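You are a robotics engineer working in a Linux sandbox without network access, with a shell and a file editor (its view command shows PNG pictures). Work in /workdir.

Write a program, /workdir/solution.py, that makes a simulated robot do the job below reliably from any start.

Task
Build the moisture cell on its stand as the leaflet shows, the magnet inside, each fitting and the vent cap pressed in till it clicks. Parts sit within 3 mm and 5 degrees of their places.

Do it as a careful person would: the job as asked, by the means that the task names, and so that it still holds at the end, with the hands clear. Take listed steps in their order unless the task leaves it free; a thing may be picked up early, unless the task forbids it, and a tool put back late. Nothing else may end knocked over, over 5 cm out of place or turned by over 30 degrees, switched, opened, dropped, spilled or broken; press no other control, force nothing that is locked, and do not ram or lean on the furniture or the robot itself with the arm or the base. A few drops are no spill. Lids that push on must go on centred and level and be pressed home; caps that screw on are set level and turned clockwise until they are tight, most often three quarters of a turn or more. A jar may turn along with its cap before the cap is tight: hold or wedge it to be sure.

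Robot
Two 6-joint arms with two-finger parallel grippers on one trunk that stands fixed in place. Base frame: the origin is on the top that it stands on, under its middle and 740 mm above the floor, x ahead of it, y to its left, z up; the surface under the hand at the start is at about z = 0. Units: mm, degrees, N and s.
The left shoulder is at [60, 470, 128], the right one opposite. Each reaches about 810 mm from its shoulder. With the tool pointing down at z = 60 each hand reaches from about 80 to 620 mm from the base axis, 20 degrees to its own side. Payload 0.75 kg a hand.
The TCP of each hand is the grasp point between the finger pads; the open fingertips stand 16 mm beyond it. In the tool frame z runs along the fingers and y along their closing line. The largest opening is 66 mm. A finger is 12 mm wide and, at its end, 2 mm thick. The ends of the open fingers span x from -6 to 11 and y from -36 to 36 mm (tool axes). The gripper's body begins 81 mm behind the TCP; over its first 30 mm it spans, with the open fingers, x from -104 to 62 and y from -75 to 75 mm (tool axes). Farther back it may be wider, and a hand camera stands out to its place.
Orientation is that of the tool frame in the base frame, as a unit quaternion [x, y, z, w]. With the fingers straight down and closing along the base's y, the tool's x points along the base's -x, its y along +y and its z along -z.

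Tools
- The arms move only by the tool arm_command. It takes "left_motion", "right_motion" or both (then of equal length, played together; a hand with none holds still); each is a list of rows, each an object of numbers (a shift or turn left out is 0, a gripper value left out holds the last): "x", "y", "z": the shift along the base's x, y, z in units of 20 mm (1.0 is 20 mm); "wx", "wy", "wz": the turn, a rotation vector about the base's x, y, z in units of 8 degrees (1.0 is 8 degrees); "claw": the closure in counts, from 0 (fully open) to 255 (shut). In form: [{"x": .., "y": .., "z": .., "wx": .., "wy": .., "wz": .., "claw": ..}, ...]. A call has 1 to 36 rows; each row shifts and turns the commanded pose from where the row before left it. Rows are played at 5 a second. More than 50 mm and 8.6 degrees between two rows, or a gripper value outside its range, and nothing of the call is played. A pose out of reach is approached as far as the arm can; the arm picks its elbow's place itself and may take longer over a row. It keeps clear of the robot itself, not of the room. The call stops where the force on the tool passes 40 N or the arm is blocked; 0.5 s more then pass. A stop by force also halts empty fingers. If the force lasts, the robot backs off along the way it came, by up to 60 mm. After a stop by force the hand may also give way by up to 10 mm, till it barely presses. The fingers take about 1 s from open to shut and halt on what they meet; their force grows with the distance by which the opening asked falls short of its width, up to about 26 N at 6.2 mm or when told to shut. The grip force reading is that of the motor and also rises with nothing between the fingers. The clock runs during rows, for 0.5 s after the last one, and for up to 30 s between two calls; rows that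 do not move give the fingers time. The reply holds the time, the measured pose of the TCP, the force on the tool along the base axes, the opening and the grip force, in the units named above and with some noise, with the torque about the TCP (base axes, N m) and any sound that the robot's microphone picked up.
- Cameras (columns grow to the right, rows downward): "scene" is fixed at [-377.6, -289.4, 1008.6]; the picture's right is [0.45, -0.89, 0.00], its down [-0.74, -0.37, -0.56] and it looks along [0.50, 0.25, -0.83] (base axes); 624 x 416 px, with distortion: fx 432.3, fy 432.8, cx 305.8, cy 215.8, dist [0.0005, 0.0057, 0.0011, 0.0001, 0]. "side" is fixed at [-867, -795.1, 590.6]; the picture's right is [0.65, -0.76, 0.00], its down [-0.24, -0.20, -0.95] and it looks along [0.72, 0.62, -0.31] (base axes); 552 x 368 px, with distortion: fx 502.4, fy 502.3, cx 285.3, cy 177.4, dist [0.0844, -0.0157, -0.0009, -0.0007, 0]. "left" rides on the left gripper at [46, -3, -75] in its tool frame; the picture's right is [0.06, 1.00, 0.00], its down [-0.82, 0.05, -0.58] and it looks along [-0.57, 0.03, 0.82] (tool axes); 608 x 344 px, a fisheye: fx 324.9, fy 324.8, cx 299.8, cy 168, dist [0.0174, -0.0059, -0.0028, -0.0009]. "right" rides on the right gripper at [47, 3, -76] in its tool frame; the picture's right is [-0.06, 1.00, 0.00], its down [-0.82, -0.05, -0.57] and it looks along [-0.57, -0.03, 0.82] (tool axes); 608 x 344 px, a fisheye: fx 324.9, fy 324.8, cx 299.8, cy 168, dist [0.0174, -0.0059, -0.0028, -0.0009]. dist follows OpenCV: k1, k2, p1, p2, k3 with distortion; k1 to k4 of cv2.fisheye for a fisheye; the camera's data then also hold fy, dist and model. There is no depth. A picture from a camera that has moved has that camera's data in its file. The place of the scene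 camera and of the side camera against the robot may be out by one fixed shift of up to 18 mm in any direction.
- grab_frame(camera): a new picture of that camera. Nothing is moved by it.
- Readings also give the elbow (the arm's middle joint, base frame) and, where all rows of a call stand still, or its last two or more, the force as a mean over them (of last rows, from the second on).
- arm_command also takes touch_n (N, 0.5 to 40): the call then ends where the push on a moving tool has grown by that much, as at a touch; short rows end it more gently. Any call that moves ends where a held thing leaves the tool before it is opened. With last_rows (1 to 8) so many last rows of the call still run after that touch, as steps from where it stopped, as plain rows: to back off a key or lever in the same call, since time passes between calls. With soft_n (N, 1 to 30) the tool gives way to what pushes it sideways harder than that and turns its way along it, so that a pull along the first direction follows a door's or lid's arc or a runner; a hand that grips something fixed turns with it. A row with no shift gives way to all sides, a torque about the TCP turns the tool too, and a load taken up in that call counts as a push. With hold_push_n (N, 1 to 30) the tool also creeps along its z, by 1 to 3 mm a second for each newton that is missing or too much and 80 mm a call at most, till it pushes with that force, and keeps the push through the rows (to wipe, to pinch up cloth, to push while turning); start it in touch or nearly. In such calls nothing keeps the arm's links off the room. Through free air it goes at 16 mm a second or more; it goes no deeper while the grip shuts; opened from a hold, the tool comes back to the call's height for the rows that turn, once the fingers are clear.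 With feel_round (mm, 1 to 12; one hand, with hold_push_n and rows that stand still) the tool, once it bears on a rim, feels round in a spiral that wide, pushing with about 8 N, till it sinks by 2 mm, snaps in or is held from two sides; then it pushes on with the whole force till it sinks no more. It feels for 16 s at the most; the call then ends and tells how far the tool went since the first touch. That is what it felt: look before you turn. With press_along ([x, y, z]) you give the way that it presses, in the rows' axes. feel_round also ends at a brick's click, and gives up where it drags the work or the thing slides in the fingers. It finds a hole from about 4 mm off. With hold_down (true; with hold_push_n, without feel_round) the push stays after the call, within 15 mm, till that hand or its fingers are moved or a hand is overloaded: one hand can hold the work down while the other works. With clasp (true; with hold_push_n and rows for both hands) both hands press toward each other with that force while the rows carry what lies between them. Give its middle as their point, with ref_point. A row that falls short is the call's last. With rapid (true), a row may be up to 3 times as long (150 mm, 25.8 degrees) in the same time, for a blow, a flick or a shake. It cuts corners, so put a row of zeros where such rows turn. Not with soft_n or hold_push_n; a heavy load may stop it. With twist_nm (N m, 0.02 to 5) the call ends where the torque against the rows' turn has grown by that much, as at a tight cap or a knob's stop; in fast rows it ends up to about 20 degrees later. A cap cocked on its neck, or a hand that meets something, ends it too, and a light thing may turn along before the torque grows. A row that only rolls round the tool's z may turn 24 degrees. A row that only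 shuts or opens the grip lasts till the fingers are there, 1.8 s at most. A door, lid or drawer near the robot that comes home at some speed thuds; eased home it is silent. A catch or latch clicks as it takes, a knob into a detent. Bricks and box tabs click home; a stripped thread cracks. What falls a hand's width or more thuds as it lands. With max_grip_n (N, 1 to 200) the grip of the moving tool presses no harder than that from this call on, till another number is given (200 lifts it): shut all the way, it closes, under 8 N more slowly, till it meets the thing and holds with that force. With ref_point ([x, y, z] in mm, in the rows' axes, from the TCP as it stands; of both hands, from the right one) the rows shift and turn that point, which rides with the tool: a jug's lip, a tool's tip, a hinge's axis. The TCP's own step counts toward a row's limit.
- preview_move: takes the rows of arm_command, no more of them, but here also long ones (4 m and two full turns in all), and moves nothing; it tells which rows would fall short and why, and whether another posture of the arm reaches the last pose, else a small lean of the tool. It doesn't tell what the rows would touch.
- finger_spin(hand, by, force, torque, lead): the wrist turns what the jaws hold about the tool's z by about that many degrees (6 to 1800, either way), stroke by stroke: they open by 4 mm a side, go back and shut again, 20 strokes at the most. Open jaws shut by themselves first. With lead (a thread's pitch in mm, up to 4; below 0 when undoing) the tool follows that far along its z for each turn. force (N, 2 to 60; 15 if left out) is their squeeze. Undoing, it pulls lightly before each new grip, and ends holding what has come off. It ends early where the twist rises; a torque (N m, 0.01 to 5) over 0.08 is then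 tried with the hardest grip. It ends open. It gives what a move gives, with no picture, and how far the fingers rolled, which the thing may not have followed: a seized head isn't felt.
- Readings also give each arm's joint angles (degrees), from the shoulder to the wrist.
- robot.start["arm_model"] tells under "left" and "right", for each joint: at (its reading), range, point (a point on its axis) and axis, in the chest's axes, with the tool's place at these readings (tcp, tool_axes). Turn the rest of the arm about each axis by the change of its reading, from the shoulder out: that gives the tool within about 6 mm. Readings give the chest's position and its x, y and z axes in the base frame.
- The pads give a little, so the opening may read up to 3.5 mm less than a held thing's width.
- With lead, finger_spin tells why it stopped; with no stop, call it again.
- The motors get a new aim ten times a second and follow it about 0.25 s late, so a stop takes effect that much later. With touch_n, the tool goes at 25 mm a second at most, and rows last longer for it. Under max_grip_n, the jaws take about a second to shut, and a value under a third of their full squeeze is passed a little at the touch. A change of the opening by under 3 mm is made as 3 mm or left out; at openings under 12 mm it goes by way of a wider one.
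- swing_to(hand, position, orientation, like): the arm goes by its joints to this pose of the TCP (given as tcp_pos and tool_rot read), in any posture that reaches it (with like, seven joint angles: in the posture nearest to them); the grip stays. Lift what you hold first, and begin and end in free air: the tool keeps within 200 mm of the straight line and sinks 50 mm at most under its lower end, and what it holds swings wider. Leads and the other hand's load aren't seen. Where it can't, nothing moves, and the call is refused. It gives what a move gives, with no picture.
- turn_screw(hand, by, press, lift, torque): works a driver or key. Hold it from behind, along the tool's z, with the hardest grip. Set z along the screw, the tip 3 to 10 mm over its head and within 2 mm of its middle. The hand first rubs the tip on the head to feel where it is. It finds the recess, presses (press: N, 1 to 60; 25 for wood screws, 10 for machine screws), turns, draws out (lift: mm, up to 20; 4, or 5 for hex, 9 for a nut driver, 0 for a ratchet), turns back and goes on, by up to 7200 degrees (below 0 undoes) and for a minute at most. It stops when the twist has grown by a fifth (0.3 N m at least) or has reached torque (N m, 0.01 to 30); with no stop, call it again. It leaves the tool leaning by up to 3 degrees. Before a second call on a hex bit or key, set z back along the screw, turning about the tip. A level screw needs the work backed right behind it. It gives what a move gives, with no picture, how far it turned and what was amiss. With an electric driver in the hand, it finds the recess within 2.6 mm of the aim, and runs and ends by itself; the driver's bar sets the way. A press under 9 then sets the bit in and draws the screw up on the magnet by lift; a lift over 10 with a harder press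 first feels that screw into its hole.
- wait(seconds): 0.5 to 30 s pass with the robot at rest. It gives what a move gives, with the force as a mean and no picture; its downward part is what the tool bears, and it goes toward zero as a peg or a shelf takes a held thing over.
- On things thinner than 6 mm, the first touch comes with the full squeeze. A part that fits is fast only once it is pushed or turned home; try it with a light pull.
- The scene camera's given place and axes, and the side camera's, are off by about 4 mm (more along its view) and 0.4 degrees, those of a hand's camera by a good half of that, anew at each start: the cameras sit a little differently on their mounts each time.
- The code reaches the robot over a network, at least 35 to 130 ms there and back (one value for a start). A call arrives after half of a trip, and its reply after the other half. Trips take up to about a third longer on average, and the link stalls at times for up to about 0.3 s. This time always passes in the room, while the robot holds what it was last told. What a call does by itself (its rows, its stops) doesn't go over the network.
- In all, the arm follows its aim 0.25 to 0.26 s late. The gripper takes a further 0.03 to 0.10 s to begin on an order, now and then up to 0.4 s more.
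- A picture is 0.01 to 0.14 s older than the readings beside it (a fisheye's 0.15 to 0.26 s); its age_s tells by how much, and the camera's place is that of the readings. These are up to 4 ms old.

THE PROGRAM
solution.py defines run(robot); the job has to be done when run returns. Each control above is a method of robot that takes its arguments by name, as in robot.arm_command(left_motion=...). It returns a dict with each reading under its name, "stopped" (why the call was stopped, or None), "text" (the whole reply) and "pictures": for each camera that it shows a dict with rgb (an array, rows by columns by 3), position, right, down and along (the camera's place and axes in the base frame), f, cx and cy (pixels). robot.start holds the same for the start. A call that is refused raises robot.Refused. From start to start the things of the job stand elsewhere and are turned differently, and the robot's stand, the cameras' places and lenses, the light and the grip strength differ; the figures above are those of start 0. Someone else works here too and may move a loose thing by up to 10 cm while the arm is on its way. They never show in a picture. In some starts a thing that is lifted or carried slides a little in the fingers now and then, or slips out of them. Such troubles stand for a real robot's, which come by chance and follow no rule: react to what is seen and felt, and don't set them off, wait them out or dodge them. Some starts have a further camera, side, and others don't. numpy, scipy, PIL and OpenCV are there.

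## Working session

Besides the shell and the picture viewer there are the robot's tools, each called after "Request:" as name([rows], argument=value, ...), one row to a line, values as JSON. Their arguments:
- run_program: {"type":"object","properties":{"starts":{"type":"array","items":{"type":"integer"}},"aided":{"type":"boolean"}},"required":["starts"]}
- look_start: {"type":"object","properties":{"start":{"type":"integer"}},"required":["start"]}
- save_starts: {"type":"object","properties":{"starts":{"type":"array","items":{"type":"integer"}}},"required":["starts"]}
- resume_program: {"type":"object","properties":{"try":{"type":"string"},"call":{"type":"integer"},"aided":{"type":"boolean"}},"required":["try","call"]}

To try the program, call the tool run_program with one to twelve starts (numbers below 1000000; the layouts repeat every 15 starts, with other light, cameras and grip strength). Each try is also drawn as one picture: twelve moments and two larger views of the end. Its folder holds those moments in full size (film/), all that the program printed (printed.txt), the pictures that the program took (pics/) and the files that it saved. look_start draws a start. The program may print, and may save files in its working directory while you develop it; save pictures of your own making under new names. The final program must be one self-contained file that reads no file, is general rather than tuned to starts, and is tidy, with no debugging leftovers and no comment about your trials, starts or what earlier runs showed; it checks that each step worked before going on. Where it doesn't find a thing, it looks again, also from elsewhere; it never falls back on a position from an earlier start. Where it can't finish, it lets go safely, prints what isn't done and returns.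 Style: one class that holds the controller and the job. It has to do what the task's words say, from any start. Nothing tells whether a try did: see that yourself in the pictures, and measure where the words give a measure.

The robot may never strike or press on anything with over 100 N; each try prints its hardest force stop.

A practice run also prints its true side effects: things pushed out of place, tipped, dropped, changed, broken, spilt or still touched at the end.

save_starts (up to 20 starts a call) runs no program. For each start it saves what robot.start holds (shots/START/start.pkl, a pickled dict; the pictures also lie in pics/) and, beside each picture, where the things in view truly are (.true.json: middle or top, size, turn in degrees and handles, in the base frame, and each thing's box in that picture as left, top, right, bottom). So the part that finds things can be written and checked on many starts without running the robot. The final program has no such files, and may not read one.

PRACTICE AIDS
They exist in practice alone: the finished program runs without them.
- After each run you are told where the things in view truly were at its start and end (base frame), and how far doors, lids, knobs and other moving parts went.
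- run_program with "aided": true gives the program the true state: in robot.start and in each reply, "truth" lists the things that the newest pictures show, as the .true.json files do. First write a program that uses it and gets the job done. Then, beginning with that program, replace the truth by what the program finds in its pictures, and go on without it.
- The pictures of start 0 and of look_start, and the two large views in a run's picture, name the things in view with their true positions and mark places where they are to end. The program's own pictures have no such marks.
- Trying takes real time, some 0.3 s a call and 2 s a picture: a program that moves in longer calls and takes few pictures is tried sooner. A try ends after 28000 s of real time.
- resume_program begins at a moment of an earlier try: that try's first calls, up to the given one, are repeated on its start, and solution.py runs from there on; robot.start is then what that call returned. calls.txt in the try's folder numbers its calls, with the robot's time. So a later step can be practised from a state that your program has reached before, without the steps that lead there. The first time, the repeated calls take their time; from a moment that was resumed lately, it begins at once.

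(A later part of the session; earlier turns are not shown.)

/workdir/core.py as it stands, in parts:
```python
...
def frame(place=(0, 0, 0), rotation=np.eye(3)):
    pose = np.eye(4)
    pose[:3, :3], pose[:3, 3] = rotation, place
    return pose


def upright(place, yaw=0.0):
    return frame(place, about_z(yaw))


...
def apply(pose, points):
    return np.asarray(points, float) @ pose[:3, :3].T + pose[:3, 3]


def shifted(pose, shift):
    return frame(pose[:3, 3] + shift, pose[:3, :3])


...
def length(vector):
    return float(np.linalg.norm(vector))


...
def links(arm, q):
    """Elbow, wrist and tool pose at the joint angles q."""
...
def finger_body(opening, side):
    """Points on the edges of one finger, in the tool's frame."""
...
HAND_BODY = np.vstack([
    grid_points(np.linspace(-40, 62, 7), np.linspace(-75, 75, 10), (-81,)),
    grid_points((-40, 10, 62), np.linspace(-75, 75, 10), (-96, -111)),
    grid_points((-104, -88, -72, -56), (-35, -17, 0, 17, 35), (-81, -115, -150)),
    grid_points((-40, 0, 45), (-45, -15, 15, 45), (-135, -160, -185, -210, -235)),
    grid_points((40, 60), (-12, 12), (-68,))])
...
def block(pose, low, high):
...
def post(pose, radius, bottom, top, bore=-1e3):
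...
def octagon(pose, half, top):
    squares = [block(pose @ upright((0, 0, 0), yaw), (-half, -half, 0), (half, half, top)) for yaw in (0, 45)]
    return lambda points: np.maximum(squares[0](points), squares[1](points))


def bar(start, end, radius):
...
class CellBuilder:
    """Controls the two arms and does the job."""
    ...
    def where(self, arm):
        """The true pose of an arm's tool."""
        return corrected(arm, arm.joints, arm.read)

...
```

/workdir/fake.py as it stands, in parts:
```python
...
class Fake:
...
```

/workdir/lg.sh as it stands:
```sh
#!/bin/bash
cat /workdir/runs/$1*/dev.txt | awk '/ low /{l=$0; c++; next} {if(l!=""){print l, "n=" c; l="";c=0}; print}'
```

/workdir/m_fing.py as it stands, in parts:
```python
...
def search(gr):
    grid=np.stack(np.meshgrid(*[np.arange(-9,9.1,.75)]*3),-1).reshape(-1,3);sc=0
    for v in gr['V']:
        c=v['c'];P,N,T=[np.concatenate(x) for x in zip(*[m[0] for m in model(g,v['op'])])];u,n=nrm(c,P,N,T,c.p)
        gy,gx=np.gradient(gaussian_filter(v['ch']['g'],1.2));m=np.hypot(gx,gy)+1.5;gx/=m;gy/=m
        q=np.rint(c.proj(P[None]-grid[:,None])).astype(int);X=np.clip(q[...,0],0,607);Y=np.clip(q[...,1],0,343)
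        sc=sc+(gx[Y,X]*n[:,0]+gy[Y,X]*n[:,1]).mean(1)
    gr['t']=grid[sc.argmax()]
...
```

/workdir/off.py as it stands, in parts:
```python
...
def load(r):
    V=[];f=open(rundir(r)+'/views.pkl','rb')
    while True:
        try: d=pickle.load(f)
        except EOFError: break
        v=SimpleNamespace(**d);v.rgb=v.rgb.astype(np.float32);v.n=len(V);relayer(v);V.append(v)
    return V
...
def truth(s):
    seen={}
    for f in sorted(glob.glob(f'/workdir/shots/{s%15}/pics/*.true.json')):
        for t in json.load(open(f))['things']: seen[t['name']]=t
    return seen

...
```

```bash
cd /workdir; cat exp/prev.py; cat > m_prev.py <<'E'
from off import *
import re,collections
D=pickle.load(open('runs/025_start6/prev.pkl','rb'))
print(len(D))
c=collections.Counter(re.sub(r'[-\d.]+','#',d[5])[:260] for d in D)
for k,v in c.most_common(14): print(v,k)
E
python3 m_prev.py
```

```text
def run(robot):
    b=CellBuilder(robot);dice=np.random.default_rng(int(robot.start['right_tcp_pos'][0]*10)%1000);out=[]
    for side in ('right','left'):
      arm=b.arms[side];sg=1 if side=='right' else -1;n=0
      while n<(260 if side=='right' else 100):
        if dice.random()<.65: r,a=dice.uniform(110,260),dice.uniform(-10,130)*sg;p=arm.shoulder*[1,1,0]+about_z(a)[:,0]*r+UP*dice.choice([18,25,60,120,200])
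        else: p=about_z(dice.uniform(-110,10)*sg)[:,0]*dice.uniform(80,190)+UP*dice.choice([18,25,90,150,250,330])
        T=tool_at(p,dice.uniform(0,360),dice.choice([0,0,12,24,36,-12,-24]));q=joints_for(arm,T,5)
        if q is None: continue
        b.things={'rack':upright((3000,0,0)),'leaflet':upright((3000,0,0))}
        c=b.clearance(arm,[q],40,ignore=['bench'])[0]
        if not -5<c<45 or b.clearance(arm,[q],40,ignore=['robot'],under=['bench'])[0]<3: continue
        mid=np.array([q[0],-20,100,0,90,q[5]]);path=b.swing(arm,arm.joints,mid,400)[::3]+[mid]+b.swing(arm,mid,q,100)[1::2]+[q]
        rows,last=[],arm.aim
        for aim in [forward(arm,x) for x in path]:
            v=np.r_[(aim[:3,3]-last[:3,3])/20,turn_of(aim[:3,:3]@last[:3,:3].T)/8];rows.append(dict(zip(('x','y','z','wx','wy','wz'),map(float,v))));last=aim
        try: rep=robot.preview_move(**{side+'_motion':rows})
        except robot.Refused as e: print('refused',e);n+=1;continue
        n+=1;out.append((side,q,T,c,len(rows),rep['text']))
        if n<3 and side=='right': print({k:v for k,v in rep.items()})
    pickle.dump(out,open('prev.pkl','wb'))
360
299 every row is in reach
15 right hand would fall short: row #, # (row #: the arm would meet the robot's body; short by # mm and # degrees; no clear posture reaches the last pose from here; it does with the tool turned by [#, #, #] degrees about the base axes)
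12 right hand would fall short: row #, #, # (row #: the arm would meet the robot's body; short by # mm and # degrees; no clear posture reaches the last pose from here)
7 right hand would fall short: row #, #, # (row #: the arm would meet the robot's body; short by # mm and # degrees; no clear posture reaches the last pose from here; it does with the tool turned by [#, #, #] degrees about the base axes)
6 left hand would fall short: row #, #, # (row #: the arm would meet the robot's body; short by # mm and # degrees; no clear posture reaches the last pose from here; it does with the tool turned by [#, #, #] degrees about the base axes)
6 left hand would fall short: row #, # (row #: the arm would meet the robot's body; short by # mm and # degrees; no clear posture reaches the last pose from here; it does with the tool turned by [#, #, #] degrees about the base axes)
5 right hand would fall short: row #, # (row #: the arm would meet the robot's body; short by # mm and # degrees; no clear posture reaches the last pose from here)
5 left hand would fall short: row #, #, # (row #: the arm would meet the robot's body; short by # mm and # degrees; no clear posture reaches the last pose from here)
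2 left hand would fall short: row # (row #: the arm would meet the robot's body; short by # mm and # degrees; no clear posture reaches the last pose from here; it does with the tool turned by [#, #, #] degrees about the base axes)
2 left hand would fall short: row #, # (row #: the arm would meet the robot's body; short by # mm and # degrees; no clear posture reaches the last pose from here)
1 right hand would fall short: row # (row #: the arm would meet the robot's body; short by # mm and # degrees; no clear posture reaches the last pose from here; it does with the tool turned by [#, #, #] degrees about the base axes)
```

```bash
cd /workdir; cat > m_prev.py <<'E'
from fake import *
from off import *
import re,collections
D=pickle.load(open('runs/025_start6/prev.pkl','rb'))
b=CellBuilder(Fake(6))
hand=np.vstack([HAND_BODY,finger_body(40,-1),finger_body(40,1)])
R=[]
for side,q,T,c,n,text in D:
    arm=b.arms[side];bad='short' in text
    m=re.search(r'short by ([\d.]+) mm and ([\d.]+)',text)
    pts=apply(T,hand);el,wr,_=links(arm,q)
    foot=upright(arm.shoulder*[1,1,0])
    obs=dict(mastfoot=post(frame(),55,0,110),mast=bar((0,0,60),(-110,0,600),28),oct=octagon(foot,104,22),post=post(foot,57,0,200),blk=block(foot,(-200,-55,0),(0,55,80)),upper=bar(arm.shoulder,el,50))
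    d={k:o(pts) for k,o in obs.items()};k=min(d,key=lambda k:d[k].min());i=d[k].argmin()
    R.append((bad,k,d[k].min(),side,hand[i],pts[i]-(arm.shoulder*[1,1,0] if 'mast' not in k else 0),m and m.groups(),q,{a:round(x.min()) for a,x in d.items()}))
for r in sorted(R,key=lambda r:(r[1],r[2])):
    if r[0]: print(r[1],round(r[2]),r[3][0],'hand',r[4],'at',r[5],r[6],'q',r[7],r[8]['post'],r[8]['oct'],r[8]['upper'])
for k in obs: print(k,'ok:',sorted(round(r[2]) for r in R if r[1]==k and not r[0]))
E
python3 m_prev.py
```

```text
blk 0 r hand [-104.0   35.0  -81.0] at [-70.9  55.0  56.7] ('15.0', '2.0') q [127.8 -23.2 160.3 -36.7  35.9 -91.9] 25 35 37
blk 4 l hand [ 62.0  75.0 -96.0] at [-59.7 -59.0  80.5] ('14.0', '2.0') q [-125.7  -17.4  157.9   35.1   45.0 -116.0] 26 25 38
blk 9 l hand [-40.0 -75.0 -81.0] at [-120.3  -53.9   88.9] ('5.0', '0.0') q [-135.7  -14.8  151.9   14.4   49.0   54.3] 35 28 42
blk 12 r hand [  62.0  -75.0 -111.0] at [-34.0  67.1  78.4] ('4.0', '1.0') q [126.4 -15.5 160.7 -55.9  44.7 126.5] 18 32 40
mastfoot -1 r hand [ 20.0 -50.0 -42.0] at [ 49.7 -20.3  64.5] ('33.0', '4.0') q [  79.2   24.3  101.8   27.3   40.4  114.0] 288 245 186
oct -5 l hand [  2.3  27.5   5.0] at [ 40.7 -99.3  14.4] ('31.0', '3.0') q [-43.2 -13.8 154.7 -20.9  57.5 -33.5] -1 -5 7
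oct -4 r hand [ 13.3  35.0 -10.0] at [100.5  -3.2  18.3] ('34.0', '5.0') q [ -44.6  -11.9  159.8   36.3   58.4 -147.7] 2 -4 9
oct -3 r hand [ 10.8  27.5   5.0] at [ 99.8  42.7  17.8] ('28.0', '3.0') q [ 39.8  -9.9 150.9 -15.7  59.9 -24.7] 10 -3 18
oct -2 r hand [-8.4 31.0 -2.0] at [  18.0  101.6   20.0] ('13.0', '0.0') q [  79.7  -27.3  160.1    0.0   47.1 -104.4] -1 -2 6
oct 1 r hand [-10.8 -35.0 -10.0] at [103.1 -13.5  22.7] ('20.0', '2.0') q [-36.4 -19.7 159.7  28.6  52.6  49.0] 6 1 14
oct 6 r hand [-6.3 27.5  5.0] at [ 69.9  85.3  23.0] ('19.0', '2.0') q [  41.5  -10.6  149.6   12.4   63.0 -159.8] 11 6 18
oct 6 r hand [-10.8 -35.0 -10.0] at [  51.6  104.3   22.7] ('29.0', '4.0') q [ 36.3 -17.6 158.1  29.8  51.2  51.0] 18 6 25
oct 7 r hand [  1.8 -31.0  -2.0] at [ 108.9   44.9   27.0] ('19.0', '1.0') q [ 18.0 -25.8 157.4  -0.0  48.4 103.4] 11 7 19
oct 7 r hand [ 12.0 -31.0  -2.0] at [  46.0  108.3   27.0] ('20.0', '1.0') q [ 59.1 -26.2 157.7  -0.0  48.5  97.9] 12 7 22
oct 9 r hand [ 13.3  35.0 -10.0] at [112.6 -15.1  25.3] ('29.0', '5.0') q [ -47.0  -11.9  157.4   36.9   59.4 -144.6] 15 9 22
oct 11 r hand [ 13.3  35.0 -10.0] at [114.3 -37.9  25.3] ('11.0', '2.0') q [ -36.1   -3.5  148.1   23.9   66.7 -156.5] 32 11 40
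oct 12 r hand [  1.8 -31.0  -2.0] at [-48.1 114.3  27.6] ('22.0', '3.0') q [ 90.3 -12.9 151.8  22.7  58.0  38.5] 20 12 27
oct 13 r hand [  1.3 -35.0 -10.0] at [  49.0  114.0   28.0] ('18.0', '1.0') q [ 65.1 -21.4 156.2  -0.0  45.2  93.7] 27 13 36
oct 14 r hand [-14.1 -39.8 -20.0] at [ 115.6    5.5   30.5] ('7.0', '1.0') q [-20.3 -16.4 157.0  29.9  51.0  50.9] 23 14 30
oct 16 r hand [-10.8  35.0 -10.0] at [119.3  -3.7  28.0] ('6.0', '0.0') q [  -3.0  -22.1  156.7    0.0   45.4 -103.3] 20 16 27
oct 17 l hand [ 1.8 31.0 -2.0] at [ -47.7 -120.8   25.6] ('8.0', '1.0') q [-133.6   -1.4  145.3   23.8   67.2 -156.2] 45 17 53
oct 20 l hand [  9.0  22.0  16.0] at [ 79.5 -74.2  41.8] ('9.0', '1.0') q [ -65.4  -10.7  145.7   17.7   77.7 -158.5] 23 20 30
oct 22 r hand [ 13.3  35.0 -10.0] at [125.1 -11.3  28.0] ('19.0', '1.0') q [ -4.2 -20.5 155.5   0.0  45.0 -72.2] 23 22 31
oct 22 r hand [-14.1  39.8 -20.0] at [ 107.2   65.4   34.6] ('7.0', '1.0') q [ 43.4 -20.0 156.3 -17.3  44.2 -81.4] 29 22 37
oct 22 l hand [-10.8  35.0 -10.0] at [113.1 -61.7  32.5] ('12.0', '1.0') q [-24.0 -18.9 153.5 -13.7  51.6 -54.4] 22 22 30
oct 24 r hand [ 13.3  35.0 -10.0] at [ 126.7   40.8   28.0] ('3.0', '0.0') q [  6.1 -22.0 156.6   0.0  45.4 -23.1] 25 24 32
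oct 30 r hand [-14.1 -39.8 -20.0] at [126.9 -14.9  41.6] ('12.0', '1.0') q [-17.2 -20.5 154.8  16.5  47.0  78.3] 33 30 43
oct 31 r hand [ 20.0  50.0 -42.0] at [  26.2  122.7   47.2] ('5.0', '1.0') q [  52.3   -8.2  153.6   41.2   56.7 -140.4] 43 31 51
oct 34 r hand [ -3.0 -22.0  16.0] at [ 127.1   14.6   46.6] ('5.0', '1.0') q [ 23.0 -15.6 145.0 -14.9  70.9 150.9] 35 34 45
post -1 l hand [  62.0   75.0 -111.0] at [-49.0 -26.1 113.4] ('9.0', '2.0') q [-156.0  -29.6  160.5   44.4   57.2 -116.1] -1 48 7
post -1 r hand [ 62.0   8.3 -81.0] at [ 47.3  30.5  99.0] ('13.0', '0.0') q [ 28.9 -32.0 162.8   0.0  49.1  -4.1] -1 1 6
post -1 r hand [-104.0  -35.0 -150.0] at [ 56.2  -5.9 119.7] ('4.0', '1.0') q [ -5.6 -23.7 160.6  26.1  23.3 132.4] -1 35 7
post 0 r hand [  62.0  -75.0 -111.0] at [-20.5  53.0 101.2] ('15.0', '2.0') q [104.1 -25.0 161.5 -34.8  44.6 105.2] 0 20 13
post 1 l hand [ 62.0 -75.0 -81.0] at [ 57.4   5.2  99.0] ('15.0', '0.0') q [ -9.3 -23.0 157.4  -0.0  45.7  59.0] 1 10 8
post 1 r hand [ 62.0  75.0 -81.0] at [-28.9  50.1  99.0] ('15.0', '0.0') q [128.7 -22.5 157.0   0.0  45.5 -55.6] 1 15 8
post 1 r hand [-40.0  75.0 -81.0] at [ -9.0  57.7 106.0] ('8.0', '0.0') q [  85.7  -27.5  158.5    0.0   49.0 -109.1] 1 7 9
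post 2 l hand [  62.0  -75.0 -111.0] at [ 49.7 -31.3  71.4] ('12.0', '3.0') q [-11.7 -17.9 165.1 -61.0  40.6 126.3] 2 22 29
post 2 l hand [ -40.0   75.0 -111.0] at [ 32.0 -50.1 118.3] ('3.0', '0.0') q [ -36.0  -27.5  161.5  -15.7   40.8 -110.1] 2 16 10
post 3 l hand [-104.0   35.0 -150.0] at [ 29.4 -52.7 119.7] ('10.0', '2.0') q [ -85.2  -25.0  161.5  -33.8   29.7 -109.8] 3 35 11
post 4 r hand [ 62.0 -75.0 -96.0] at [  28.0   54.5  121.0] ('4.0', '0.0') q [ 62.3 -23.1 155.5  -0.0  47.5  50.8] 4 21 12
post 6 r hand [-40.0 -75.0 -81.0] at [  29.3   56.0  106.0] ('12.0', '0.0') q [ 53.2 -25.9 157.5  -0.0  48.4 124.8] 6 11 14
post 7 r hand [ 10.0 -75.0 -96.0] at [-34.6  53.3 156.0] ('16.0', '1.0') q [116.1 -34.8 154.5  -0.0  60.3  88.2] 7 23 15
post 7 l hand [-40.0 -75.0 -81.0] at [ 45.9 -45.2 106.0] ('23.0', '1.0') q [-36.1 -25.6 157.3  -0.0  48.3 111.6] 7 11 15
post 8 l hand [  62.0   75.0 -111.0] at [ 54.4 -35.7  71.4] ('15.0', '4.0') q [ -37.1  -15.1  162.8   54.7   46.1 -132.1] 8 25 35
post 9 l hand [ -6.0  75.0 -81.0] at [ 44.8 -47.9 140.5] ('13.0', '1.0') q [ -56.6  -32.3  154.1   13.2   61.9 -110.9] 9 25 17
post 11 r hand [  45.0   15.0 -210.0] at [  31.7   60.0  191.5] ('7.0', '1.0') q [ 58.9 -28.0 165.3  16.3  20.1 -27.9] 11 34 30
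post 11 l hand [ 62.0 -25.0 -81.0] at [ 33.1 -59.6 152.1] ('4.0', '0.0') q [-54.6 -29.4 152.3   2.5  68.8  10.3] 11 22 21
post 12 r hand [ 62.0  75.0 -96.0] at [-57.2  39.4 114.0] ('5.0', '0.0') q [124.8 -21.3 156.1   0.0  45.2 -35.9] 12 26 19
post 13 r hand [ -6.0  75.0 -81.0] at [  56.3   41.5  136.4] ('14.0', '2.0') q [  18.2  -27.2  154.0   24.6   64.9 -124.8] 13 28 20
post 13 r hand [-40.0 -75.0 -81.0] at [  40.0   57.9  149.0] ('25.0', '4.0') q [ 78.8 -15.9 150.6 -27.7  72.8 145.8] 13 25 22
post 15 r hand [ 45.0  75.0 -81.0] at [ 65.5 -29.5  99.1] ('12.0', '2.0') q [ -35.6  -24.1  157.1   39.6   63.5 -127.5] 15 44 24
post 16 r hand [ 62.0 -75.0 -81.0] at [  70.8   16.1  152.1] ('10.0', '1.0') q [ 41.7 -25.7 149.9   5.1  66.9  20.8] 16 26 26
post 16 l hand [ -6.0 -75.0 -81.0] at [-34.0 -64.4 138.0] ('5.0', '0.0') q [-126.4  -31.4  153.5   13.8   59.9   76.8] 16 28 23
post 16 l hand [ 45.0 -75.0 -81.0] at [-13.5 -71.7 152.3] ('15.0', '2.0') q [-131.0  -23.0  151.1   22.2   66.7   46.9] 16 29 26
post 16 r hand [-40.0 -75.0 -81.0] at [  67.5   28.8  141.0] ('6.0', '0.0') q [ 11.7 -30.2 151.9  -0.0  58.4 127.9] 16 35 25
post 18 r hand [-23.0 -75.0 -81.0] at [  17.6   72.6  134.4] ('7.0', '0.0') q [ 75.2 -31.1 153.4  14.1  58.6  82.0] 18 37 25
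post 18 l hand [-23.0 -75.0 -81.0] at [ 74.2 -13.6  99.4] ('10.0', '1.0') q [-14.3 -24.1 157.4  16.4  47.4  81.1] 18 19 26
post 19 r hand [ 62.0 -58.3 -81.0] at [  71.4   24.6  159.2] ('16.0', '2.0') q [ 37.6 -19.6 148.4   7.3  74.3  14.1] 19 22 29
post 22 l hand [  62.0   75.0 -111.0] at [ 58.8 -52.6 181.5] ('8.0', '1.0') q [-13.8 -25.6 149.8 -12.2  61.7 -57.0] 22 33 32
post 23 l hand [  62.0  -75.0 -111.0] at [ 22.9 -76.7  94.2] ('4.0', '1.0') q [-73.7 -17.4 157.9 -38.2  39.5 104.9] 23 39 37
post 28 l hand [  10.0   75.0 -111.0] at [ 46.5 -70.7 170.7] ('6.0', '0.0') q [-45.3 -28.1 151.6 -13.9  59.2 -74.0] 28 36 35
mastfoot ok: [-4, -4, -4, -4, -4, -4, -4, -3, -2, -1, -1, 0, 2, 2, 3, 3, 4, 4, 5, 5, 7, 7, 8, 8, 8, 8, 9, 10, 10, 12, 15, 16, 17, 17, 19, 19, 22, 22, 23, 24, 24, 24, 24, 24, 24, 26, 28, 32, 34, 34, 35, 36, 38, 40, 40, 40, 44, 44]
mast ok: [-3, -2, -2, 0, 2, 3, 4, 4, 5, 5, 7, 9, 10, 11, 11, 12, 13, 13, 14, 14, 15, 15, 15, 16, 16, 18, 18, 19, 20, 20, 21, 22, 22, 22, 24, 25, 26, 27, 29, 29, 30, 31, 32, 33, 33, 35, 35, 35, 37, 37, 37, 38, 38, 39, 39, 40, 43, 44, 44, 45, 52, 54, 56, 58, 59, 59, 62, 63, 68, 73, 75, 82, 89, 105]
oct ok: [9, 10, 13, 15, 16, 17, 20, 23, 24, 25, 26, 27, 31, 32, 32, 33, 33, 33, 35, 35, 36, 36, 36, 36, 36, 39, 40, 41, 41, 41, 42, 43, 44, 44]
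post ok: [-5, -4, -2, -2, 0, 0, 1, 1, 1, 1, 1, 2, 3, 4, 5, 5, 6, 7, 7, 9, 10, 10, 10, 11, 11, 13, 14, 15, 15, 16, 16, 17, 18, 18, 20, 20, 20, 20, 20, 21, 21, 22, 23, 23, 24, 24, 24, 25, 25, 26, 26, 26, 26, 26, 26, 26, 27, 28, 28, 29, 29, 29, 29, 29, 30, 30, 31, 31, 31, 31, 31, 31, 31, 31, 31, 32, 32, 33, 33, 33, 33, 33, 34, 34, 34, 34, 35, 35, 35, 36, 36, 37, 37, 38, 38, 38, 39, 39, 39, 39, 39, 39, 39, 40, 40, 40, 40, 41, 41, 42, 42, 42, 42, 42, 42, 42, 43, 43, 44, 44, 44, 45]
blk ok: [-2, 11, 11, 26, 26, 27, 29, 40]
upper ok: [13, 24, 25]
```

```bash
cd /workdir; cat > m_prev2.py <<'E'
from fake import *
from off import *
import re,collections
D=pickle.load(open('runs/025_start6/prev.pkl','rb'))
b=CellBuilder(Fake(6))
S=[]
for side,q,T,c,n,text in D:
    arm=b.arms[side];m=re.search(r'short by ([\d.]+) mm and ([\d.]+)',text)
    L=shifted(T,-arm.shoulder*[1,1,0])
    if length(L[:2,3])<300: S.append((L,float(m.group(1)) if m else 0,q))
print(len(S),sum(s[1]>0 for s in S))
Ts=np.array([s[0] for s in S]);y=np.array([s[1] for s in S])
def seg(P,a,b_):
    w=b_-a;t=np.clip((P-a)@w/(w@w+1e-9),0,1);return np.linalg.norm(P-a-t[...,None]*w,axis=-1)
def model(x):
    # hand: two capsules (finger axis, body crossbar); base: upright capsule
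    z0,z1,r1, bx,by,bz,r2, h0,h1,R=x
    f=np.linspace((0,0,z0),(0,0,z1),6);g=np.linspace((bx,-by,bz),(bx,by,bz),7)
    W=lambda p:np.einsum('nij,kj->nki',Ts[:,:3,:3],p)+Ts[:,None,:3,3]
    a,c=np.array([0,0,h0]),np.array([0,0,h1])
    return np.minimum(seg(W(f),a,c).min(1)-r1,seg(W(g),a,c).min(1)-r2)-R
def res(x):
    d=model(x);return np.r_[np.where(y>0,d+y*.9,np.minimum(d,0)),(x-x0)*.02]
rng=np.random.default_rng(0);out=[]
for k in range(20):
    x0=np.array([-10,-80,40,0,40,-100,40,10,60,100.]);r=least_squares(res,x0+rng.normal(size=10)*15,loss='soft_l1',f_scale=3);out.append((r.cost,r.x))
for c,x in sorted(out,key=lambda o:o[0])[:4]:
    d=model(x);print(round(c),x,'bad max',np.sort(d[y>0])[-5:],'ok min',np.sort(d[y==0])[:8])
E
python3 m_prev2.py
```

```text
228 60
1093 [ 19.0 -80.3  18.2  -3.4  15.2 -77.1  63.5  10.4  48.8 102.5] bad max [  4.5   5.2   6.2  12.5  17.6] ok min [-10.0  -7.4  -4.9  -2.5  -2.2  -0.7  -0.5  -0.5]
1093 [ 17.5 -59.2  23.7  -3.5  15.2 -77.5  68.6   2.3  49.6  97.3] bad max [  4.4   5.2   6.1  12.5  17.4] ok min [-10.1  -7.3  -4.8  -2.6  -2.4  -0.7  -0.6  -0.3]
1094 [ 16.7 -84.3  13.0  -3.5  15.2 -77.4  58.1  -8.5  48.9 108.0] bad max [  4.4   5.1   6.2  12.5  17.3] ok min [-10.2  -7.3  -5.0  -2.4  -2.4  -0.8  -0.7  -0.4]
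1097 [  6.4 -96.2  46.1  -3.3  15.0 -76.9  87.9  28.2  50.1  77.8] bad max [  4.4   5.3   5.9  12.2  17.9] ok min [-9.9 -7.7 -4.9 -3.1 -2.3 -0.7 -0.6 -0.3]
```

```bash
cd /workdir; grep -h "T MOVED" runs/02[1-4]*/dev.txt | head -40; for r in runs/024*; do echo $r; grep "magnet inside" $r/dev.txt; done; python3 - <<'E'
from off import *
for s in range(15):
    t=truth(s)
    print(s,*[f"{n[:8]} {np.array(t[n]['centre'])} {t[n]['yaw']:.0f}" for n in ('small parts holder','stirring magnet','vent cap') if n in t])
E
```

```text
      T MOVED 489 arm_command vent cap [ 172.0   81.0  248.0] -> [ 171.0   84.0  248.0] tilt 0 yaw 4.0
      T MOVED 193 arm_command septum stopper [ 154.0   99.0  165.0] -> [ 154.0  106.0  191.0] tilt 9 yaw 45.0
      T MOVED 195 arm_command septum stopper [ 154.0  106.0  191.0] -> [ 155.0  103.0  182.0] tilt 10 yaw 45.0
      T MOVED 196 arm_command septum stopper [ 155.0  103.0  182.0] -> [ 155.0  102.0  179.0] tilt 10 yaw 45.0
      T MOVED 204 arm_command septum stopper [ 154.0  100.0  174.0] -> [ 155.0   98.0  171.0] tilt 36 yaw 37.0
      T MOVED 207 arm_command septum stopper [ 155.0   95.0  169.0] -> [ 156.0  101.0  175.0] tilt 40 yaw 35.0
      T MOVED 208 arm_command septum stopper [ 156.0  101.0  175.0] -> [ 153.0  104.0  202.0] tilt 41 yaw 35.0
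      T MOVED 212 arm_command septum stopper [ 153.0  105.0  202.0] -> [ 154.0  104.0  191.0] tilt 41 yaw 35.0
      T MOVED 216 arm_command septum stopper [ 155.0  106.0  191.0] -> [ 155.0  105.0  187.0] tilt 41 yaw 35.0
      T MOVED 217 arm_command septum stopper [ 155.0  105.0  187.0] -> [ 155.0  104.0  183.0] tilt 41 yaw 35.0
      T MOVED 221 arm_command septum stopper [ 155.0  105.0  181.0] -> [ 154.0  103.0  175.0] tilt 41 yaw 35.0
      T MOVED 224 arm_command septum stopper [ 154.0  101.0  174.0] -> [ 154.0   98.0  169.0] tilt 74 yaw 13.0
      T MOVED 226 arm_command septum stopper [ 154.0   97.0  169.0] -> [ 156.0  104.0  175.0] tilt 77 yaw 11.0
      T MOVED 227 arm_command septum stopper [ 156.0  104.0  175.0] -> [ 155.0  106.0  207.0] tilt 77 yaw 11.0
      T MOVED 504 arm_command vent cap [173.0 -20.0 248.0] -> [171.0 -17.0 248.0] tilt 0 yaw 35.0
      T MOVED 426 arm_command dosing tip [ 139.0  119.0  146.0] -> [ 138.0  116.0  146.0] tilt 0 yaw 128.0
      T MOVED 116 arm_command magnet [ 227.0 -125.0    4.0] -> [ 223.0 -125.0    4.0] tilt 0 yaw -10.0
      T MOVED 136 arm_command lid [  18.0  287.0   14.0] -> [  94.0  236.0   14.0] tilt 0 yaw -94.0
      T MOVED 541 arm_command vent cap [ 172.0   81.0  248.0] -> [ 171.0   84.0  248.0] tilt 0 yaw -55.0
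      T MOVED 75 arm_command vessel [ 196.0  165.0   43.0] -> [ 199.0  167.0   43.0] tilt 0 yaw 123.0
      T MOVED 131 arm_command vessel [ 154.0 -104.0  107.0] -> [ 155.0 -101.0  105.0] tilt 0 yaw -151.0
      T MOVED 130 arm_command small parts holder [  78.0 -280.0   11.0] -> [  81.0 -283.0   11.0] tilt 0 yaw -116.0
      T MOVED 150 arm_command magnet [  92.0 -325.0    4.0] -> [  96.0 -327.0    4.0] tilt 0 yaw 66.0
      T MOVED 171 arm_command small parts holder [  83.0 -283.0   11.0] -> [  78.0 -281.0   11.0] tilt 0 yaw -119.0
      T MOVED 544 arm_command vent cap [172.0 -20.0 248.0] -> [171.0 -17.0 248.0] tilt 0 yaw -10.0
      T MOVED 560 arm_command vent cap [ 172.0   80.0  248.0] -> [ 171.0   83.0  248.0] tilt 0 yaw -160.0
      T MOVED 536 arm_command drying tube [ 173.0   81.0  196.0] -> [ 171.0   84.0  196.0] tilt 0 yaw 72.0
      T MOVED 546 arm_command vent cap [124.0 -22.0  12.0] -> [141.0 -96.0  12.0] tilt 0 yaw -171.0
      T MOVED 547 grab_frame vent cap [141.0 -96.0  12.0] -> [ 142.0 -100.0   12.0] tilt 0 yaw -172.0
      T MOVED 512 arm_command dosing tip [ 138.0  113.0  147.0] -> [ 138.0  116.0  146.0] tilt 0 yaw 108.0
      T MOVED 566 arm_command vent cap [ 172.0   81.0  248.0] -> [ 171.0   84.0  248.0] tilt 0 yaw 35.0
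      T MOVED 463 arm_command drying tube [ 254.0 -332.0  128.0] -> [ 251.0 -329.0  129.0] tilt 5 yaw 66.0
      T MOVED 594 arm_command vent cap [172.0 -19.0 248.0] -> [171.0 -16.0 248.0] tilt 0 yaw -76.0
      T MOVED 780 arm_command vent cap [172.0 -12.0 257.0] -> [172.0  -9.0 256.0] tilt 180 yaw -79.0
      T MOVED 795 arm_command vent cap [172.0 -14.0 256.0] -> [171.0 -10.0 256.0] tilt 180 yaw -79.0
runs/024_start16
  magnet inside 36 [ -7.1   3.7   0.5   2.1   0.1 122.2] 0.93 1.0
runs/024_start17
  magnet inside 36 [-10.0  -3.6   0.3   1.6   2.2  97.9] 0.83 1.0
runs/024_start18
  magnet inside 36 [-8.6  4.7  0.9  2.3  0.6 82.6] 0.7 1.0
runs/024_start20
  magnet inside 37 [-17.3   4.7  -1.2   4.4   2.5  79.9] 0.8 1.0
runs/024_start21
runs/024_start23
  magnet inside 36 [-3.2  5.6 -1.2  1.9 -0.2 67.0] 1.0 1.0
runs/024_start24
  magnet inside 36 [-7.8 -3.3  0.4  0.9  2.2 98.8] 0.93 1.0
runs/024_start26
  magnet inside 36 [  0.4   3.6  -1.0   0.7  -1.1 109.6] 0.67 1.0
runs/024_start28
  magnet inside 40 [-7.5  2.1 -0.3  1.5  1.3 79.0] 0.93 1.0
0 small pa [  60.0 -225.0   11.0] -90 stirring [  -3.0 -227.0    4.0] -98 vent cap [ 247.0 -190.0   12.0] 150
1 small pa [  60.0 -225.0   11.0] -90 stirring [  -3.0 -192.0    4.0] 91 vent cap [ 246.0 -259.0   12.0] 63
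2 small pa [  33.0 -260.0   11.0] -59 stirring [  18.0 -260.0   16.0] -174 vent cap [  92.0 -145.0   12.0] -86
3 small pa [  60.0 -225.0   11.0] -90 stirring [ 141.0 -131.0    4.0] -152 vent cap [ 255.0 -379.0   12.0] -142
4 small pa [  -1.0 -196.0   11.0] -116 stirring [ 127.0 -215.0    4.0] -37 vent cap [  61.0 -158.0   12.0] -132
5 stirring [ 163.0 -325.0    4.0] 131 vent cap [  37.0 -228.0   12.0] 179
6 small pa [  77.0 -280.0   11.0] -119 stirring [  88.0 -323.0    4.0] 68 vent cap [  20.0 -135.0   12.0] -36
7 small pa [  60.0 -125.0   11.0] -90 stirring [  11.0 -225.0    4.0] -99 vent cap [ 265.0 -238.0   12.0] 127
8 small pa [  60.0 -125.0   11.0] -90 stirring [234.0  -3.0   4.0] -56 vent cap [124.0 -22.0  12.0] -155
9 small pa [  60.0 -125.0   11.0] -90 stirring [190.0 -88.0   4.0] -72 vent cap [   1.0 -168.0   12.0] -42
10 small pa [  60.0 -125.0   11.0] -90 stirring [   2.0 -328.0    4.0] -16 vent cap [270.0 -96.0  12.0] 118
11 stirring [ 227.0 -125.0    4.0] -10 vent cap [234.0 -86.0  12.0] -71
12 small pa [  60.0 -125.0   11.0] -90 stirring [ 122.0 -171.0    4.0] -111 vent cap [  56.0 -242.0   12.0] 92
13 stirring [  38.0 -115.0    4.0] -1 vent cap [187.0 -81.0  12.0] 108
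14 small pa [  60.0 -125.0   11.0] -90 stirring [390.0 -85.0   4.0] -42 vent cap [ 138.0  192.0   12.0] -141
```

```bash
cd /workdir; python3 - <<'E'
import glob,re,numpy as np
for r in sorted(glob.glob('runs/02[34]*')):
    o=[]
    for l in open(r+'/dev.txt'):
        m=re.match(r'\s+T (\d+) (.*) true-believed \[(.*)\] tilt (\S+) bel (\S+)',l)
        if m:
            d=np.array(m.group(3).split(),float)
            if np.linalg.norm(d)>3.2 or abs(float(m.group(4))-float(m.group(5)))>3: o.append(f"{m.group(1)} {m.group(2)[:6]} {d} t{m.group(4)}/{m.group(5)}")
    print(r,len(o),' | '.join(o[:6]), 'BLOCKED',open(r+'/dev.txt').read().count('BLOCKED'))
E
```

```text
runs/023_start0 6 76 vessel [ 2.2 -1.3 -2.6] t1/0.33 | 109 magnet [ 3.2 -0.3 -1.4] t0/0.08 | 194 septum [ 3.2  1.1 -0.3] t0/0.04 | 242 dosing [ 3.3  0.1 -0.3] t0/0.11 | 256 dosing [3.7 0.1 0.7] t0/0.27 | 426 drying [ 3.  -3.2  0.7] t0/0.34 BLOCKED 0
runs/023_start10 13 73 vessel [ 2.7  0.8 -2.4] t1/0.16 | 111 magnet [ 5.6  3.3 -3.1] t1/0.11 | 142 lid [4.2 2.2 0.3] t1/0.76 | 154 lid [ 3.3  1.6 -0.1] t0/0.25 | 191 septum [ 4.7  0.4 -2.8] t2/0.05 | 245 dosing [4.2 2.  0.8] t1/0.85 BLOCKED 0
runs/023_start11 1 74 vessel [-6.  -3.3 -2.4] t1/0.19 BLOCKED 0
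runs/023_start12 1 79 vessel [ 0.5 -3.8 -2.1] t1/0.22 BLOCKED 0
runs/023_start13 8 79 vessel [ 0.5 -0.4 -3.2] t0/0.11 | 117 magnet [ 2.3  1.  -1.6] t180/0.09 | 126 magnet [ 1.7  0.8 -0.6] t180/0.25 | 137 magnet [ 1.4  0.9 -0.9] t180/0.11 | 148 magnet [ 1.4  0.7 -1.7] t180/0.25 | 157 magnet [ 1.4  0.9 -1.5] t180/0.17 BLOCKED 7
runs/023_start14 7 107 magnet [-0.6  3.  -1.3] t1/0.18 | 142 lid [-1.2  3.7 -0.9] t0/0.05 | 152 lid [-1.8  2.9 -0.6] t0/0.23 | 254 dosing [-1.2  3.4 -0.8] t0/0.19 | 309 drain  [ 0.7  3.8 -0.7] t1/0.66 | 323 drain  [ 0.   4.  -0.4] t0/0.08 BLOCKED 0
runs/023_start4 10 82 vessel [-4.   2.1 -2.8] t1/0.16 | 118 magnet [-3.7  2.2 -1.8] t0/0.18 | 150 lid [-4.1  0.3 -1. ] t0/0.88 | 169 lid [-3.4 -0.7 -0.8] t2/0.68 | 207 septum [-3.2  1.  -0.1] t0/0.41 | 322 drain  [-3.2  1.3 -1.2] t1/0.35 BLOCKED 0
runs/023_start6 0  BLOCKED 0
runs/024_start16 13 77 vessel [8.  0.  0.8] t1/0.1 | 115 magnet [ 8.7  0.9 -0. ] t1/0.13 | 159 lid [ 8.   1.8 -0.5] t0/0.52 | 169 lid [ 8.4  0.9 -1. ] t0/0.21 | 207 septum [ 8.5  1.9 -1. ] t0/0.29 | 259 dosing [ 9.6  1.2 -0.2] t1/0.33 BLOCKED 0
runs/024_start17 2 78 vessel [ 5.8 -0.7 -0.5] t1/0.18 | 114 magnet [ 5.1 -1.3  2.2] t5/0.31 BLOCKED 0
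runs/024_start18 6 150 lid [ 2.1 -0.1 -3.6] t1/0.49 | 256 dosing [ 3.9  1.1 -0.5] t0/0.32 | 319 drain  [ 2.5  0.7 -3.6] t0/0.49 | 329 drain  [ 1.4  1.1 -3.3] t0/0.21 | 386 platin [ 3.   1.6 -0.4] t2/0.13 | 450 drying [2.4 2.2 0.8] t1/0.19 BLOCKED 0
runs/024_start20 0  BLOCKED 0
runs/024_start21 0  BLOCKED 0
runs/024_start23 5 261 dosing [ 1.3 -3.1  0.9] t1/1.18 | 307 dosing [ 1.2 -3.   0.2] t1/0.22 | 489 drying [-1.1 -1.3  0. ] t4/0.49 | 507 drying [-0.4 -0.8  0.5] t4/0.25 | 574 vent c [-0.4 -3.4  2.9] t2/0.46 BLOCKED 3
runs/024_start24 11 153 lid [ 2.5  3.2 -1.9] t0/0.51 | 164 lid [ 3.2  2.3 -0.3] t0/0.13 | 207 septum [ 3.8  1.5 -0.7] t1/0.74 | 260 dosing [ 3.7  1.6 -0.3] t1/0.63 | 275 dosing [3.9 1.5 0.1] t0/0.24 | 341 drain  [ 3.3  2.3 -0.2] t0/0.45 BLOCKED 0
runs/024_start26 14 119 magnet [-2.9 -1.7 -1.7] t1/0.29 | 159 lid [-2.3 -2.7 -0.1] t1/0.47 | 174 lid [-2.4 -2.3 -0.4] t0/0.24 | 213 septum [-3.5 -1.8 -1.6] t2/0.78 | 263 dosing [-4.2 -0.7 -1.1] t1/0.27 | 274 dosing [-4.1 -1.3 -1.9] t1/0.1 BLOCKED 2
runs/024_start28 15 115 magnet [ 3.2  0.7 -1.3] t180/0.33 | 153 magnet [3.  0.7 0.1] t179/0.68 | 292 dosing [ 3.7 -0.4  0.3] t0/0.27 | 306 dosing [ 3.9 -0.2 -0.1] t0/0.14 | 376 drain  [ 3.2  0.4 -1.6] t1/0.34 | 573 vent c [2.7 2.1 0.7] t179/0.66 BLOCKED 9
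```

```bash
cd /workdir; ./lg.sh 024_start28 | sed -n '/checkpoint drying tube/,$p' | cut -c1-200 | head -60; cat fake.py
```

```text
== checkpoint drying tube 529 t 936.4 real 819.15
  sight vent cap [ 0.2  0.2  0.0] match 1.0 sight 1.0 view 75
  sight vent cap [-0.4 -0.0  0.0] match 1.0 sight 1.0 view 76
  holder [(array([185.7, -29.9]), 18, np.float64(0.12), np.float64(0.91)), (array([186.0, -29.7]), -162, np.float64(0.14), np.float64(0.92))]
  holder [(array([131.6, -36.4]), 0, np.float64(0.21), np.float64(0.91)), (array([128.8, -36.3]), 180, np.float64(0.25), np.float64(0.76))]
  confirm vent cap [184.8 -81.4   8.7] 54 1.0 over 0.67
plan vent cap right 29.27 [  78.0    8.3  140.3 -147.7   18.3  159.5] lean 48.0 24
  sight vent cap [-2.1 -2.4  0.0] match 1.0 sight 1.0 view 77
       low [  9.1 -16.9  -2.2] [ 0.9 -0.4  0.9] n=6
  grip miss [ 1.0 -1.6 -0.7 -0.1 -0.2 -0.0] moved [ 0.6  0.2  0.2 -0.0  0.2 -0.1] op 22.1
  placing 24.61 0.0
  PUT BACK 22.1 [330.0 -90.0   8.0]
  LOST [184.3 -84.1  28.7]
  sight vent cap [-16.5  35.2   0.0] match 0.16 sight 1.0 view 78
  candidates vent cap [(0.6, [183.0, -134.0, 8.0])]
  sight vent cap [-0.2 -1.0 -0.0] match 0.97 sight 1.0 view 80
  sight vent cap [ 2.1 -1.2 -0.0] match 0.97 sight 1.0 view 81
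  holder [(array([ 335.5,   21.6]), 165, np.float64(0.4), np.float64(0.68)), (array([ 335.5,   21.7]), -15, np.float64(0.3), np.float64(0.83))]
  holder [(array([ 109.8, -110.3]), 156, np.float64(0.09), np.float64(0.87)), (array([ 110.2, -108.9]), -24, np.float64(0.09), np.float64(0.92))]
  confirm vent cap [ 183.6 -133.9    2.8] -140 0.98 over -5.17
plan vent cap right 52.28 [ 75.0   6.1 125.6 -15.5  36.0  47.3] lean 15.0 24
  sight vent cap [-3.4 -0.8 -0.0] match 0.97 sight 1.0 view 82
       low [-6.9  6.7 -8.0] [-0.2  0.4  2.1] n=6
  grip miss [ 0.4  0.8  0.7 -0.7 -0.2  0.3] moved [-0.8 -0.6  0.6  0.3 -0.3 -0.0] op 22.6
  placing 25.3 0.0
      T 573 vent cap true-believed [ 2.7  2.1  0.7] tilt 179 bel 0.66
  load 83 [ 0.9  0.0  0.2 -0.0  0.1 -0.0] 0.56 0.56
  cell 83 [-0.0  0.4  0.0  0.0  0.0 -0.3] 0.68 0.89
       low [  4.4   6.0  33.1] [ 1.1  6.5  5.1] n=10
  BLOCKED 3.31
      T 592 vent cap true-believed [ 1.1  2.4  1.1] tilt 178 bel 0.97
  load 84 [ 1.4  0.2  0.5 -0.0  0.1 -0.0] 0.56 0.56
  cell 84 [ 0.2 -0.4 -0.0  0.0  0.0 -0.3] 0.47 0.94
       low [  5.3   2.4  32.2] [ 2.8  7.4  5.4] n=10
  BLOCKED 3.22
      T 610 vent cap true-believed [ 1.7  2.2  0.7] tilt 179 bel 0.47
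  load 85 [ 0.9 -0.0  0.4 -0.0  0.1 -0.0] 0.65 0.53
  cell 85 [ 0.0 -0.0 -0.0 -0.0  0.0 -0.4] 0.49 0.95
       low [-2.3  0.7 32.2] [ 1.8  6.4  7.0] n=12
  BLOCKED 3.22
      T 624 vent cap true-believed [ 1.8  2.2  0.6] tilt 179 bel 0.24
  load 86 [ 1.3  0.1  0.5  0.0  0.1 -0.0] 0.59 0.53
  cell 86 [ 0.1 -0.2  0.0 -0.0  0.0 -0.5] 0.5 0.97
       low [-1.6 -0.5 32.1] [ 1.2  6.4  5.8] n=11
  BLOCKED 3.21
      T 638 vent cap true-believed [ 1.6  1.9  1.4] tilt 179 bel 0.52
  load 87 [ 1.1  0.1  0.3 -0.0  0.1  0.0] 0.65 0.53
  cell 87 [ 0.3 -0.2  0.0  0.0  0.0 -0.2] 0.48 0.95
       low [-5.0 -3.4 33.6] [ 2.5  6.9  6.0] n=11
  BLOCKED 3.36
      T 654 vent cap true-believed [ 1.0  1.6  0.6] tilt 180 bel 0.18
  load 88 [ 0.8  0.4  0.6 -0.0  0.1 -0.0] 0.59 0.53
  cell 88 [ 0.0  0.0 -0.0  0.0 -0.0 -0.4] 0.48 0.91
       low [ 1.4 -1.0 32.2] [ 3.0  6.1  5.4] n=11
  BLOCKED 3.22
      T 669 vent cap true-believed [ 1.8  1.6  0.7] tilt 179 bel 0.08
  load 89 [ 0.7 -0.2  0.3 -0.0  0.1  0.0] 0.61 0.56
  cell 89 [-0.1 -0.1 -0.0 -0.0  0.0 -0.4] 0.5 0.94
       low [ 3.0 -3.5 35.1] [ 2.8  6.4  5.6] n=11
  BLOCKED 3.51
"kinematic stand-in for smoke tests: python3 fake.py START"
import pickle,sys,runpy,os,copy
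import numpy as np
from core import *
class Fake:
    class Refused(Exception): pass
    def __init__(s,n):
        s.start=pickle.load(open(f'/workdir/shots/{n}/start.pkl','rb'));s.r=copy.copy(s.start);s.n=0
        s.a={h:make_arm(h,s.start) for h in('left','right')}
        s.T={h:frame(s.start[h+'_tcp_pos'],Rotation.from_quat(s.start[h+'_tool_rot']).as_matrix()) for h in s.a}
    def arm_command(s,**k):
        s.n+=1
        for h in s.a:
            for r in k.get(h+'_motion',[]):
                g=lambda *n:np.array([r.get(x,0) for x in n])
                s.T[h]=frame(s.T[h][:3,3]+20*g('x','y','z'),turn(8*g('wx','wy','wz'))@s.T[h][:3,:3])
                if 'claw' in r: s.r[h+'_opening']=66*(1-r['claw']/255)
                s.r['time_s']+=.2
            q=backward(s.a[h],s.T[h])*s.a[h].signs
            s.r[h+'_tcp_pos']=s.T[h][:3,3];s.r[h+'_tool_rot']=Rotation.from_matrix(s.T[h][:3,:3]).as_quat();s.r[h+'_joint angles']=np.insert(q,2,0)
        s.r['text']='';return dict(s.r)
    def grab_frame(s,camera):
        p=dict(s.start['pictures'][camera])
        if camera in s.a:
            C=s.T[camera]@CAMERA_IN_TOOL[camera];p.update(position=C[:3,3],right=C[:3,0],down=C[:3,1],along=C[:3,2])
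        return {'pictures':{camera:p}}
if __name__=='__main__':
    os.chdir('/tmp');f=Fake(int(sys.argv[1]));runpy.run_path('/workdir/solution.py')['run'](f);print('calls',f.n)
```

```bash
cd /workdir; ./lg.sh 024_start23 | sed -n '/checkpoint platinum/,$p' | cut -c1-170 | head -70; ./lg.sh 024_start26 | grep -B6 -A6 BLOCKED | cut -c1-170
```

```text
== checkpoint platinum electrode 468 t 833.2 real 746.31
  sight rack [ 0.1  0.3  0.0] match 1.0 sight 0.71 view 68
  sight rack [-1.8  0.9 -0.0] match 0.73 sight 0.82 view 69
  confirm rack [ 197.9 -197.2    1.1] -121 0.74 over 1.08
plan drying tube right 59.15 [ 61.2 -34.2 135.5   3.2  52.6  -8.2] lean 28.0 22.0
  sight rack [ 0.7  0.1  0.0] match 1.0 sight 0.32 view 70
       low [  2.4  -4.0 -16.3] [-0.6 -0.7  1.6] n=6
  grip miss [ 1.0 -0.3  1.3  0.3  0.0 -0.2] moved [ 0.1 -0.2  0.3  0.1  0.1 -0.0] op 20.5
  placing 30.18 0.0
      T 489 drying tube true-believed [-1.1 -1.3  0.0] tilt 4 bel 0.49
  load 71 [-0.4  0.5  0.5 -0.1 -0.1  0.0] 0.12 0.5
  cell 71 [-0.1 -1.2  0.1  0.0 -0.0 -0.2] 0.7 0.58
       low [  3.0   3.4  70.5] [ 1.3  7.4  5.0] n=10
  BLOCKED 7.05
      T 507 drying tube true-believed [-0.4 -0.8  0.5] tilt 4 bel 0.25
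  load 72 [ 0.1 -1.2  0.2  0.4  0.0  0.0] 0.08 0.54
  cell 72 [ 0.3 -0.1  0.0  0.0 -0.0 -0.1] 0.7 0.58
       low [-7.3 -0.7 -7.6] [ 1.6  8.4  2.2] n=11
press right [79.0 29.1 44.8 -3.2 83.8  5.6] 24.0
  cell 73 [-0.2  2.1  0.2 -0.0 -0.0 -0.3] 0.56 0.35
       low [  9.3   1.9  50.3] [ 1.6  8.5  7.5] n=6
       push 12 [ 177.4   79.7  245.1] [ 0.3 -4.3  8.4]
   call 534 {} {'heard': 'snap'}
       push 19 [ 175.1   80.5  244.9] [-0.7 -4.9 14.0]
      T MOVED 536 arm_command drying tube [ 173.0   81.0  196.0] -> [ 171.0   84.0  196.0] tilt 0 yaw 72.0
== checkpoint drying tube 537 t 936.9 real 824.46
  sight vent cap [ 0.1 -0.2  0.0] match 1.0 sight 1.0 view 74
  sight vent cap [-0.5 -0.2  0.0] match 1.0 sight 1.0 view 75
  holder [(array([  62.0, -123.4]), 91, np.float64(0.68), np.float64(0.48)), (array([  62.1, -123.4]), -89, np.float64(0.45), np.float64(0.78))]
  confirm vent cap [125.5 -21.3   8.8] 62 1.0 over 0.82
plan vent cap left 51.22 [-78.9  44.0  61.5  -9.4  87.4 151.7] lean 15.0 24
      T MOVED 546 arm_command vent cap [124.0 -22.0  12.0] -> [141.0 -96.0  12.0] tilt 0 yaw -171.0
      T MOVED 547 grab_frame vent cap [141.0 -96.0  12.0] -> [ 142.0 -100.0   12.0] tilt 0 yaw -172.0
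  sight vent cap [ 5.0  2.8  0.0] match 0.0 sight 1.0 view 76
  sight vent cap [10.6  1.3 -0.0] match 0.0 sight 1.0 view 77
  candidates vent cap [(0.6, [144.0, -99.0, 8.0]), (0.2, [191.0, 314.0, 8.0]), (-0.0, [279.0, 403.0, 8.0])]
  sight vent cap [-0.1 -0.6  0.0] match 1.0 sight 1.0 view 79
  sight vent cap [-0.2 -0.1  0.0] match 1.0 sight 1.0 view 80
  holder [(array([  62.4, -124.8]), 91, np.float64(0.79), np.float64(0.42)), (array([  62.3, -124.0]), -90, np.float64(0.78), np.float64(0.22))]
  confirm vent cap [143.9 -99.8   8.8] -176 1.0 over 0.75
plan vent cap left 54.61 [-84.5  43.0  63.4   8.9  62.2 -40.2] lean 15.0 24
  sight vent cap [-1.8  1.7 -0.0] match 1.0 sight 1.0 view 81
       low [  4.3   6.1 -16.5] [ 0.0  1.8  1.9] n=6
  grip miss [ 0.6  0.7  1.6  0.0  0.1  0.4] moved [ 2.2  1.1  2.6 -0.5  0.6  0.0] op 22.4
  placing 25.03 0.0
      T 574 vent cap true-believed [-0.4 -3.4  2.9] tilt 2 bel 0.46
  load 82 [-0.5  0.6  3.3  0.1  0.1  0.0] 0.86 0.44
  cell 82 [-1.3  0.7 -0.1 -0.0 -0.0  0.0] 0.38 0.08
       low [-4.6  1.5 18.0] [ 3.4 -5.9  7.1] n=14
press left [-73.4  10.6  67.2  -1.6 102.3   3.5] 0.0
  cell 83 [-1.2  1.3 -0.1 -0.0 -0.0 -0.2] 0.83 0.38
       low [  4.0  10.0  54.4] [ 1.2 -7.3  7.5] n=6
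       push 12 [ 173.1   84.6  261.1] [ 1.3 -5.5 16.7]
   call 603 {} {'heard': 'snap'}
       push 19 [ 173.2   85.1  260.2] [ 2.0 -2.4 18.0]
== checkpoint vent cap 606 t 1083.2 real 917.28
  grip miss [ 0.8  0.1  0.7 -0.2  0.3  0.4] moved [-0.2  0.3  0.4 -0.0  0.0  0.0] op 20.8
  placing 30.24 0.0
      T 487 drying tube true-believed [-4.7 -1.1 -1.0] tilt 2 bel 0.31
  load 72 [ 0.2  0.7  0.9 -0.3  0.2 -0.0] 0.57 0.44
  cell 72 [ 0.3 -1.1 -0.2  0.0  0.0  0.5] 0.49 0.79
       low [  0.4   4.6  72.5] [ 0.9  3.7  5.4] n=10
  BLOCKED 7.25
      T 500 drying tube true-believed [-4.3 -1.7 -1.0] tilt 1 bel 0.15
  load 73 [-1.2  0.1  1.3 -0.1 -0.3  0.0] 0.64 0.52
  cell 73 [-0.3 -0.5  0.2  0.0  0.0  0.7] 0.5 0.81
       low [ 3.7  0.1 -3.2] [ 1.5  3.9  2.9] n=7
press right [ 75.7  26.0  46.0  -1.6 109.5  -1.2] 0.0
  cell 74 [-0.1 -1.2  0.1 -0.0 -0.0  0.6] 0.67 0.81
--
  grip miss [ 0.6 -0.3  0.7  0.4  0.2 -0.0] moved [ 0.2  0.1  0.2  0.0  0.0  0.0] op 22.2
  placing 24.85 0.0
      T 552 vent cap true-believed [-5.2  0.6 -2.5] tilt 1 bel 0.57
  load 78 [ 0.4 -0.2  0.0 -0.1  0.0 -0.0] 0.76 0.53
  cell 78 [ 0.2  0.5  0.1 -0.0  0.0  0.3] 0.76 0.53
       low [  1.0   1.3  61.7] [ 1.3  5.8  4.9] n=8
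  BLOCKED 6.17
      T 569 vent cap true-believed [-5.2 -0.0 -2.1] tilt 1 bel 0.77
  load 79 [ 0.1 -0.5  0.3 -0.1 -0.1  0.0] 0.71 0.53
  cell 79 [-0.2  0.4  0.1  0.0  0.0 -0.3] 0.49 0.95
       low [ 5.2  1.4 -5.7] [ 1.7  3.2  4.9] n=4
press right [75.7 16.0 59.4 -1.8 94.1 -1.3] 12.0
  cell 80 [ 0.2  0.2 -0.1 -0.0 -0.0  0.0] 0.6 0.75
```

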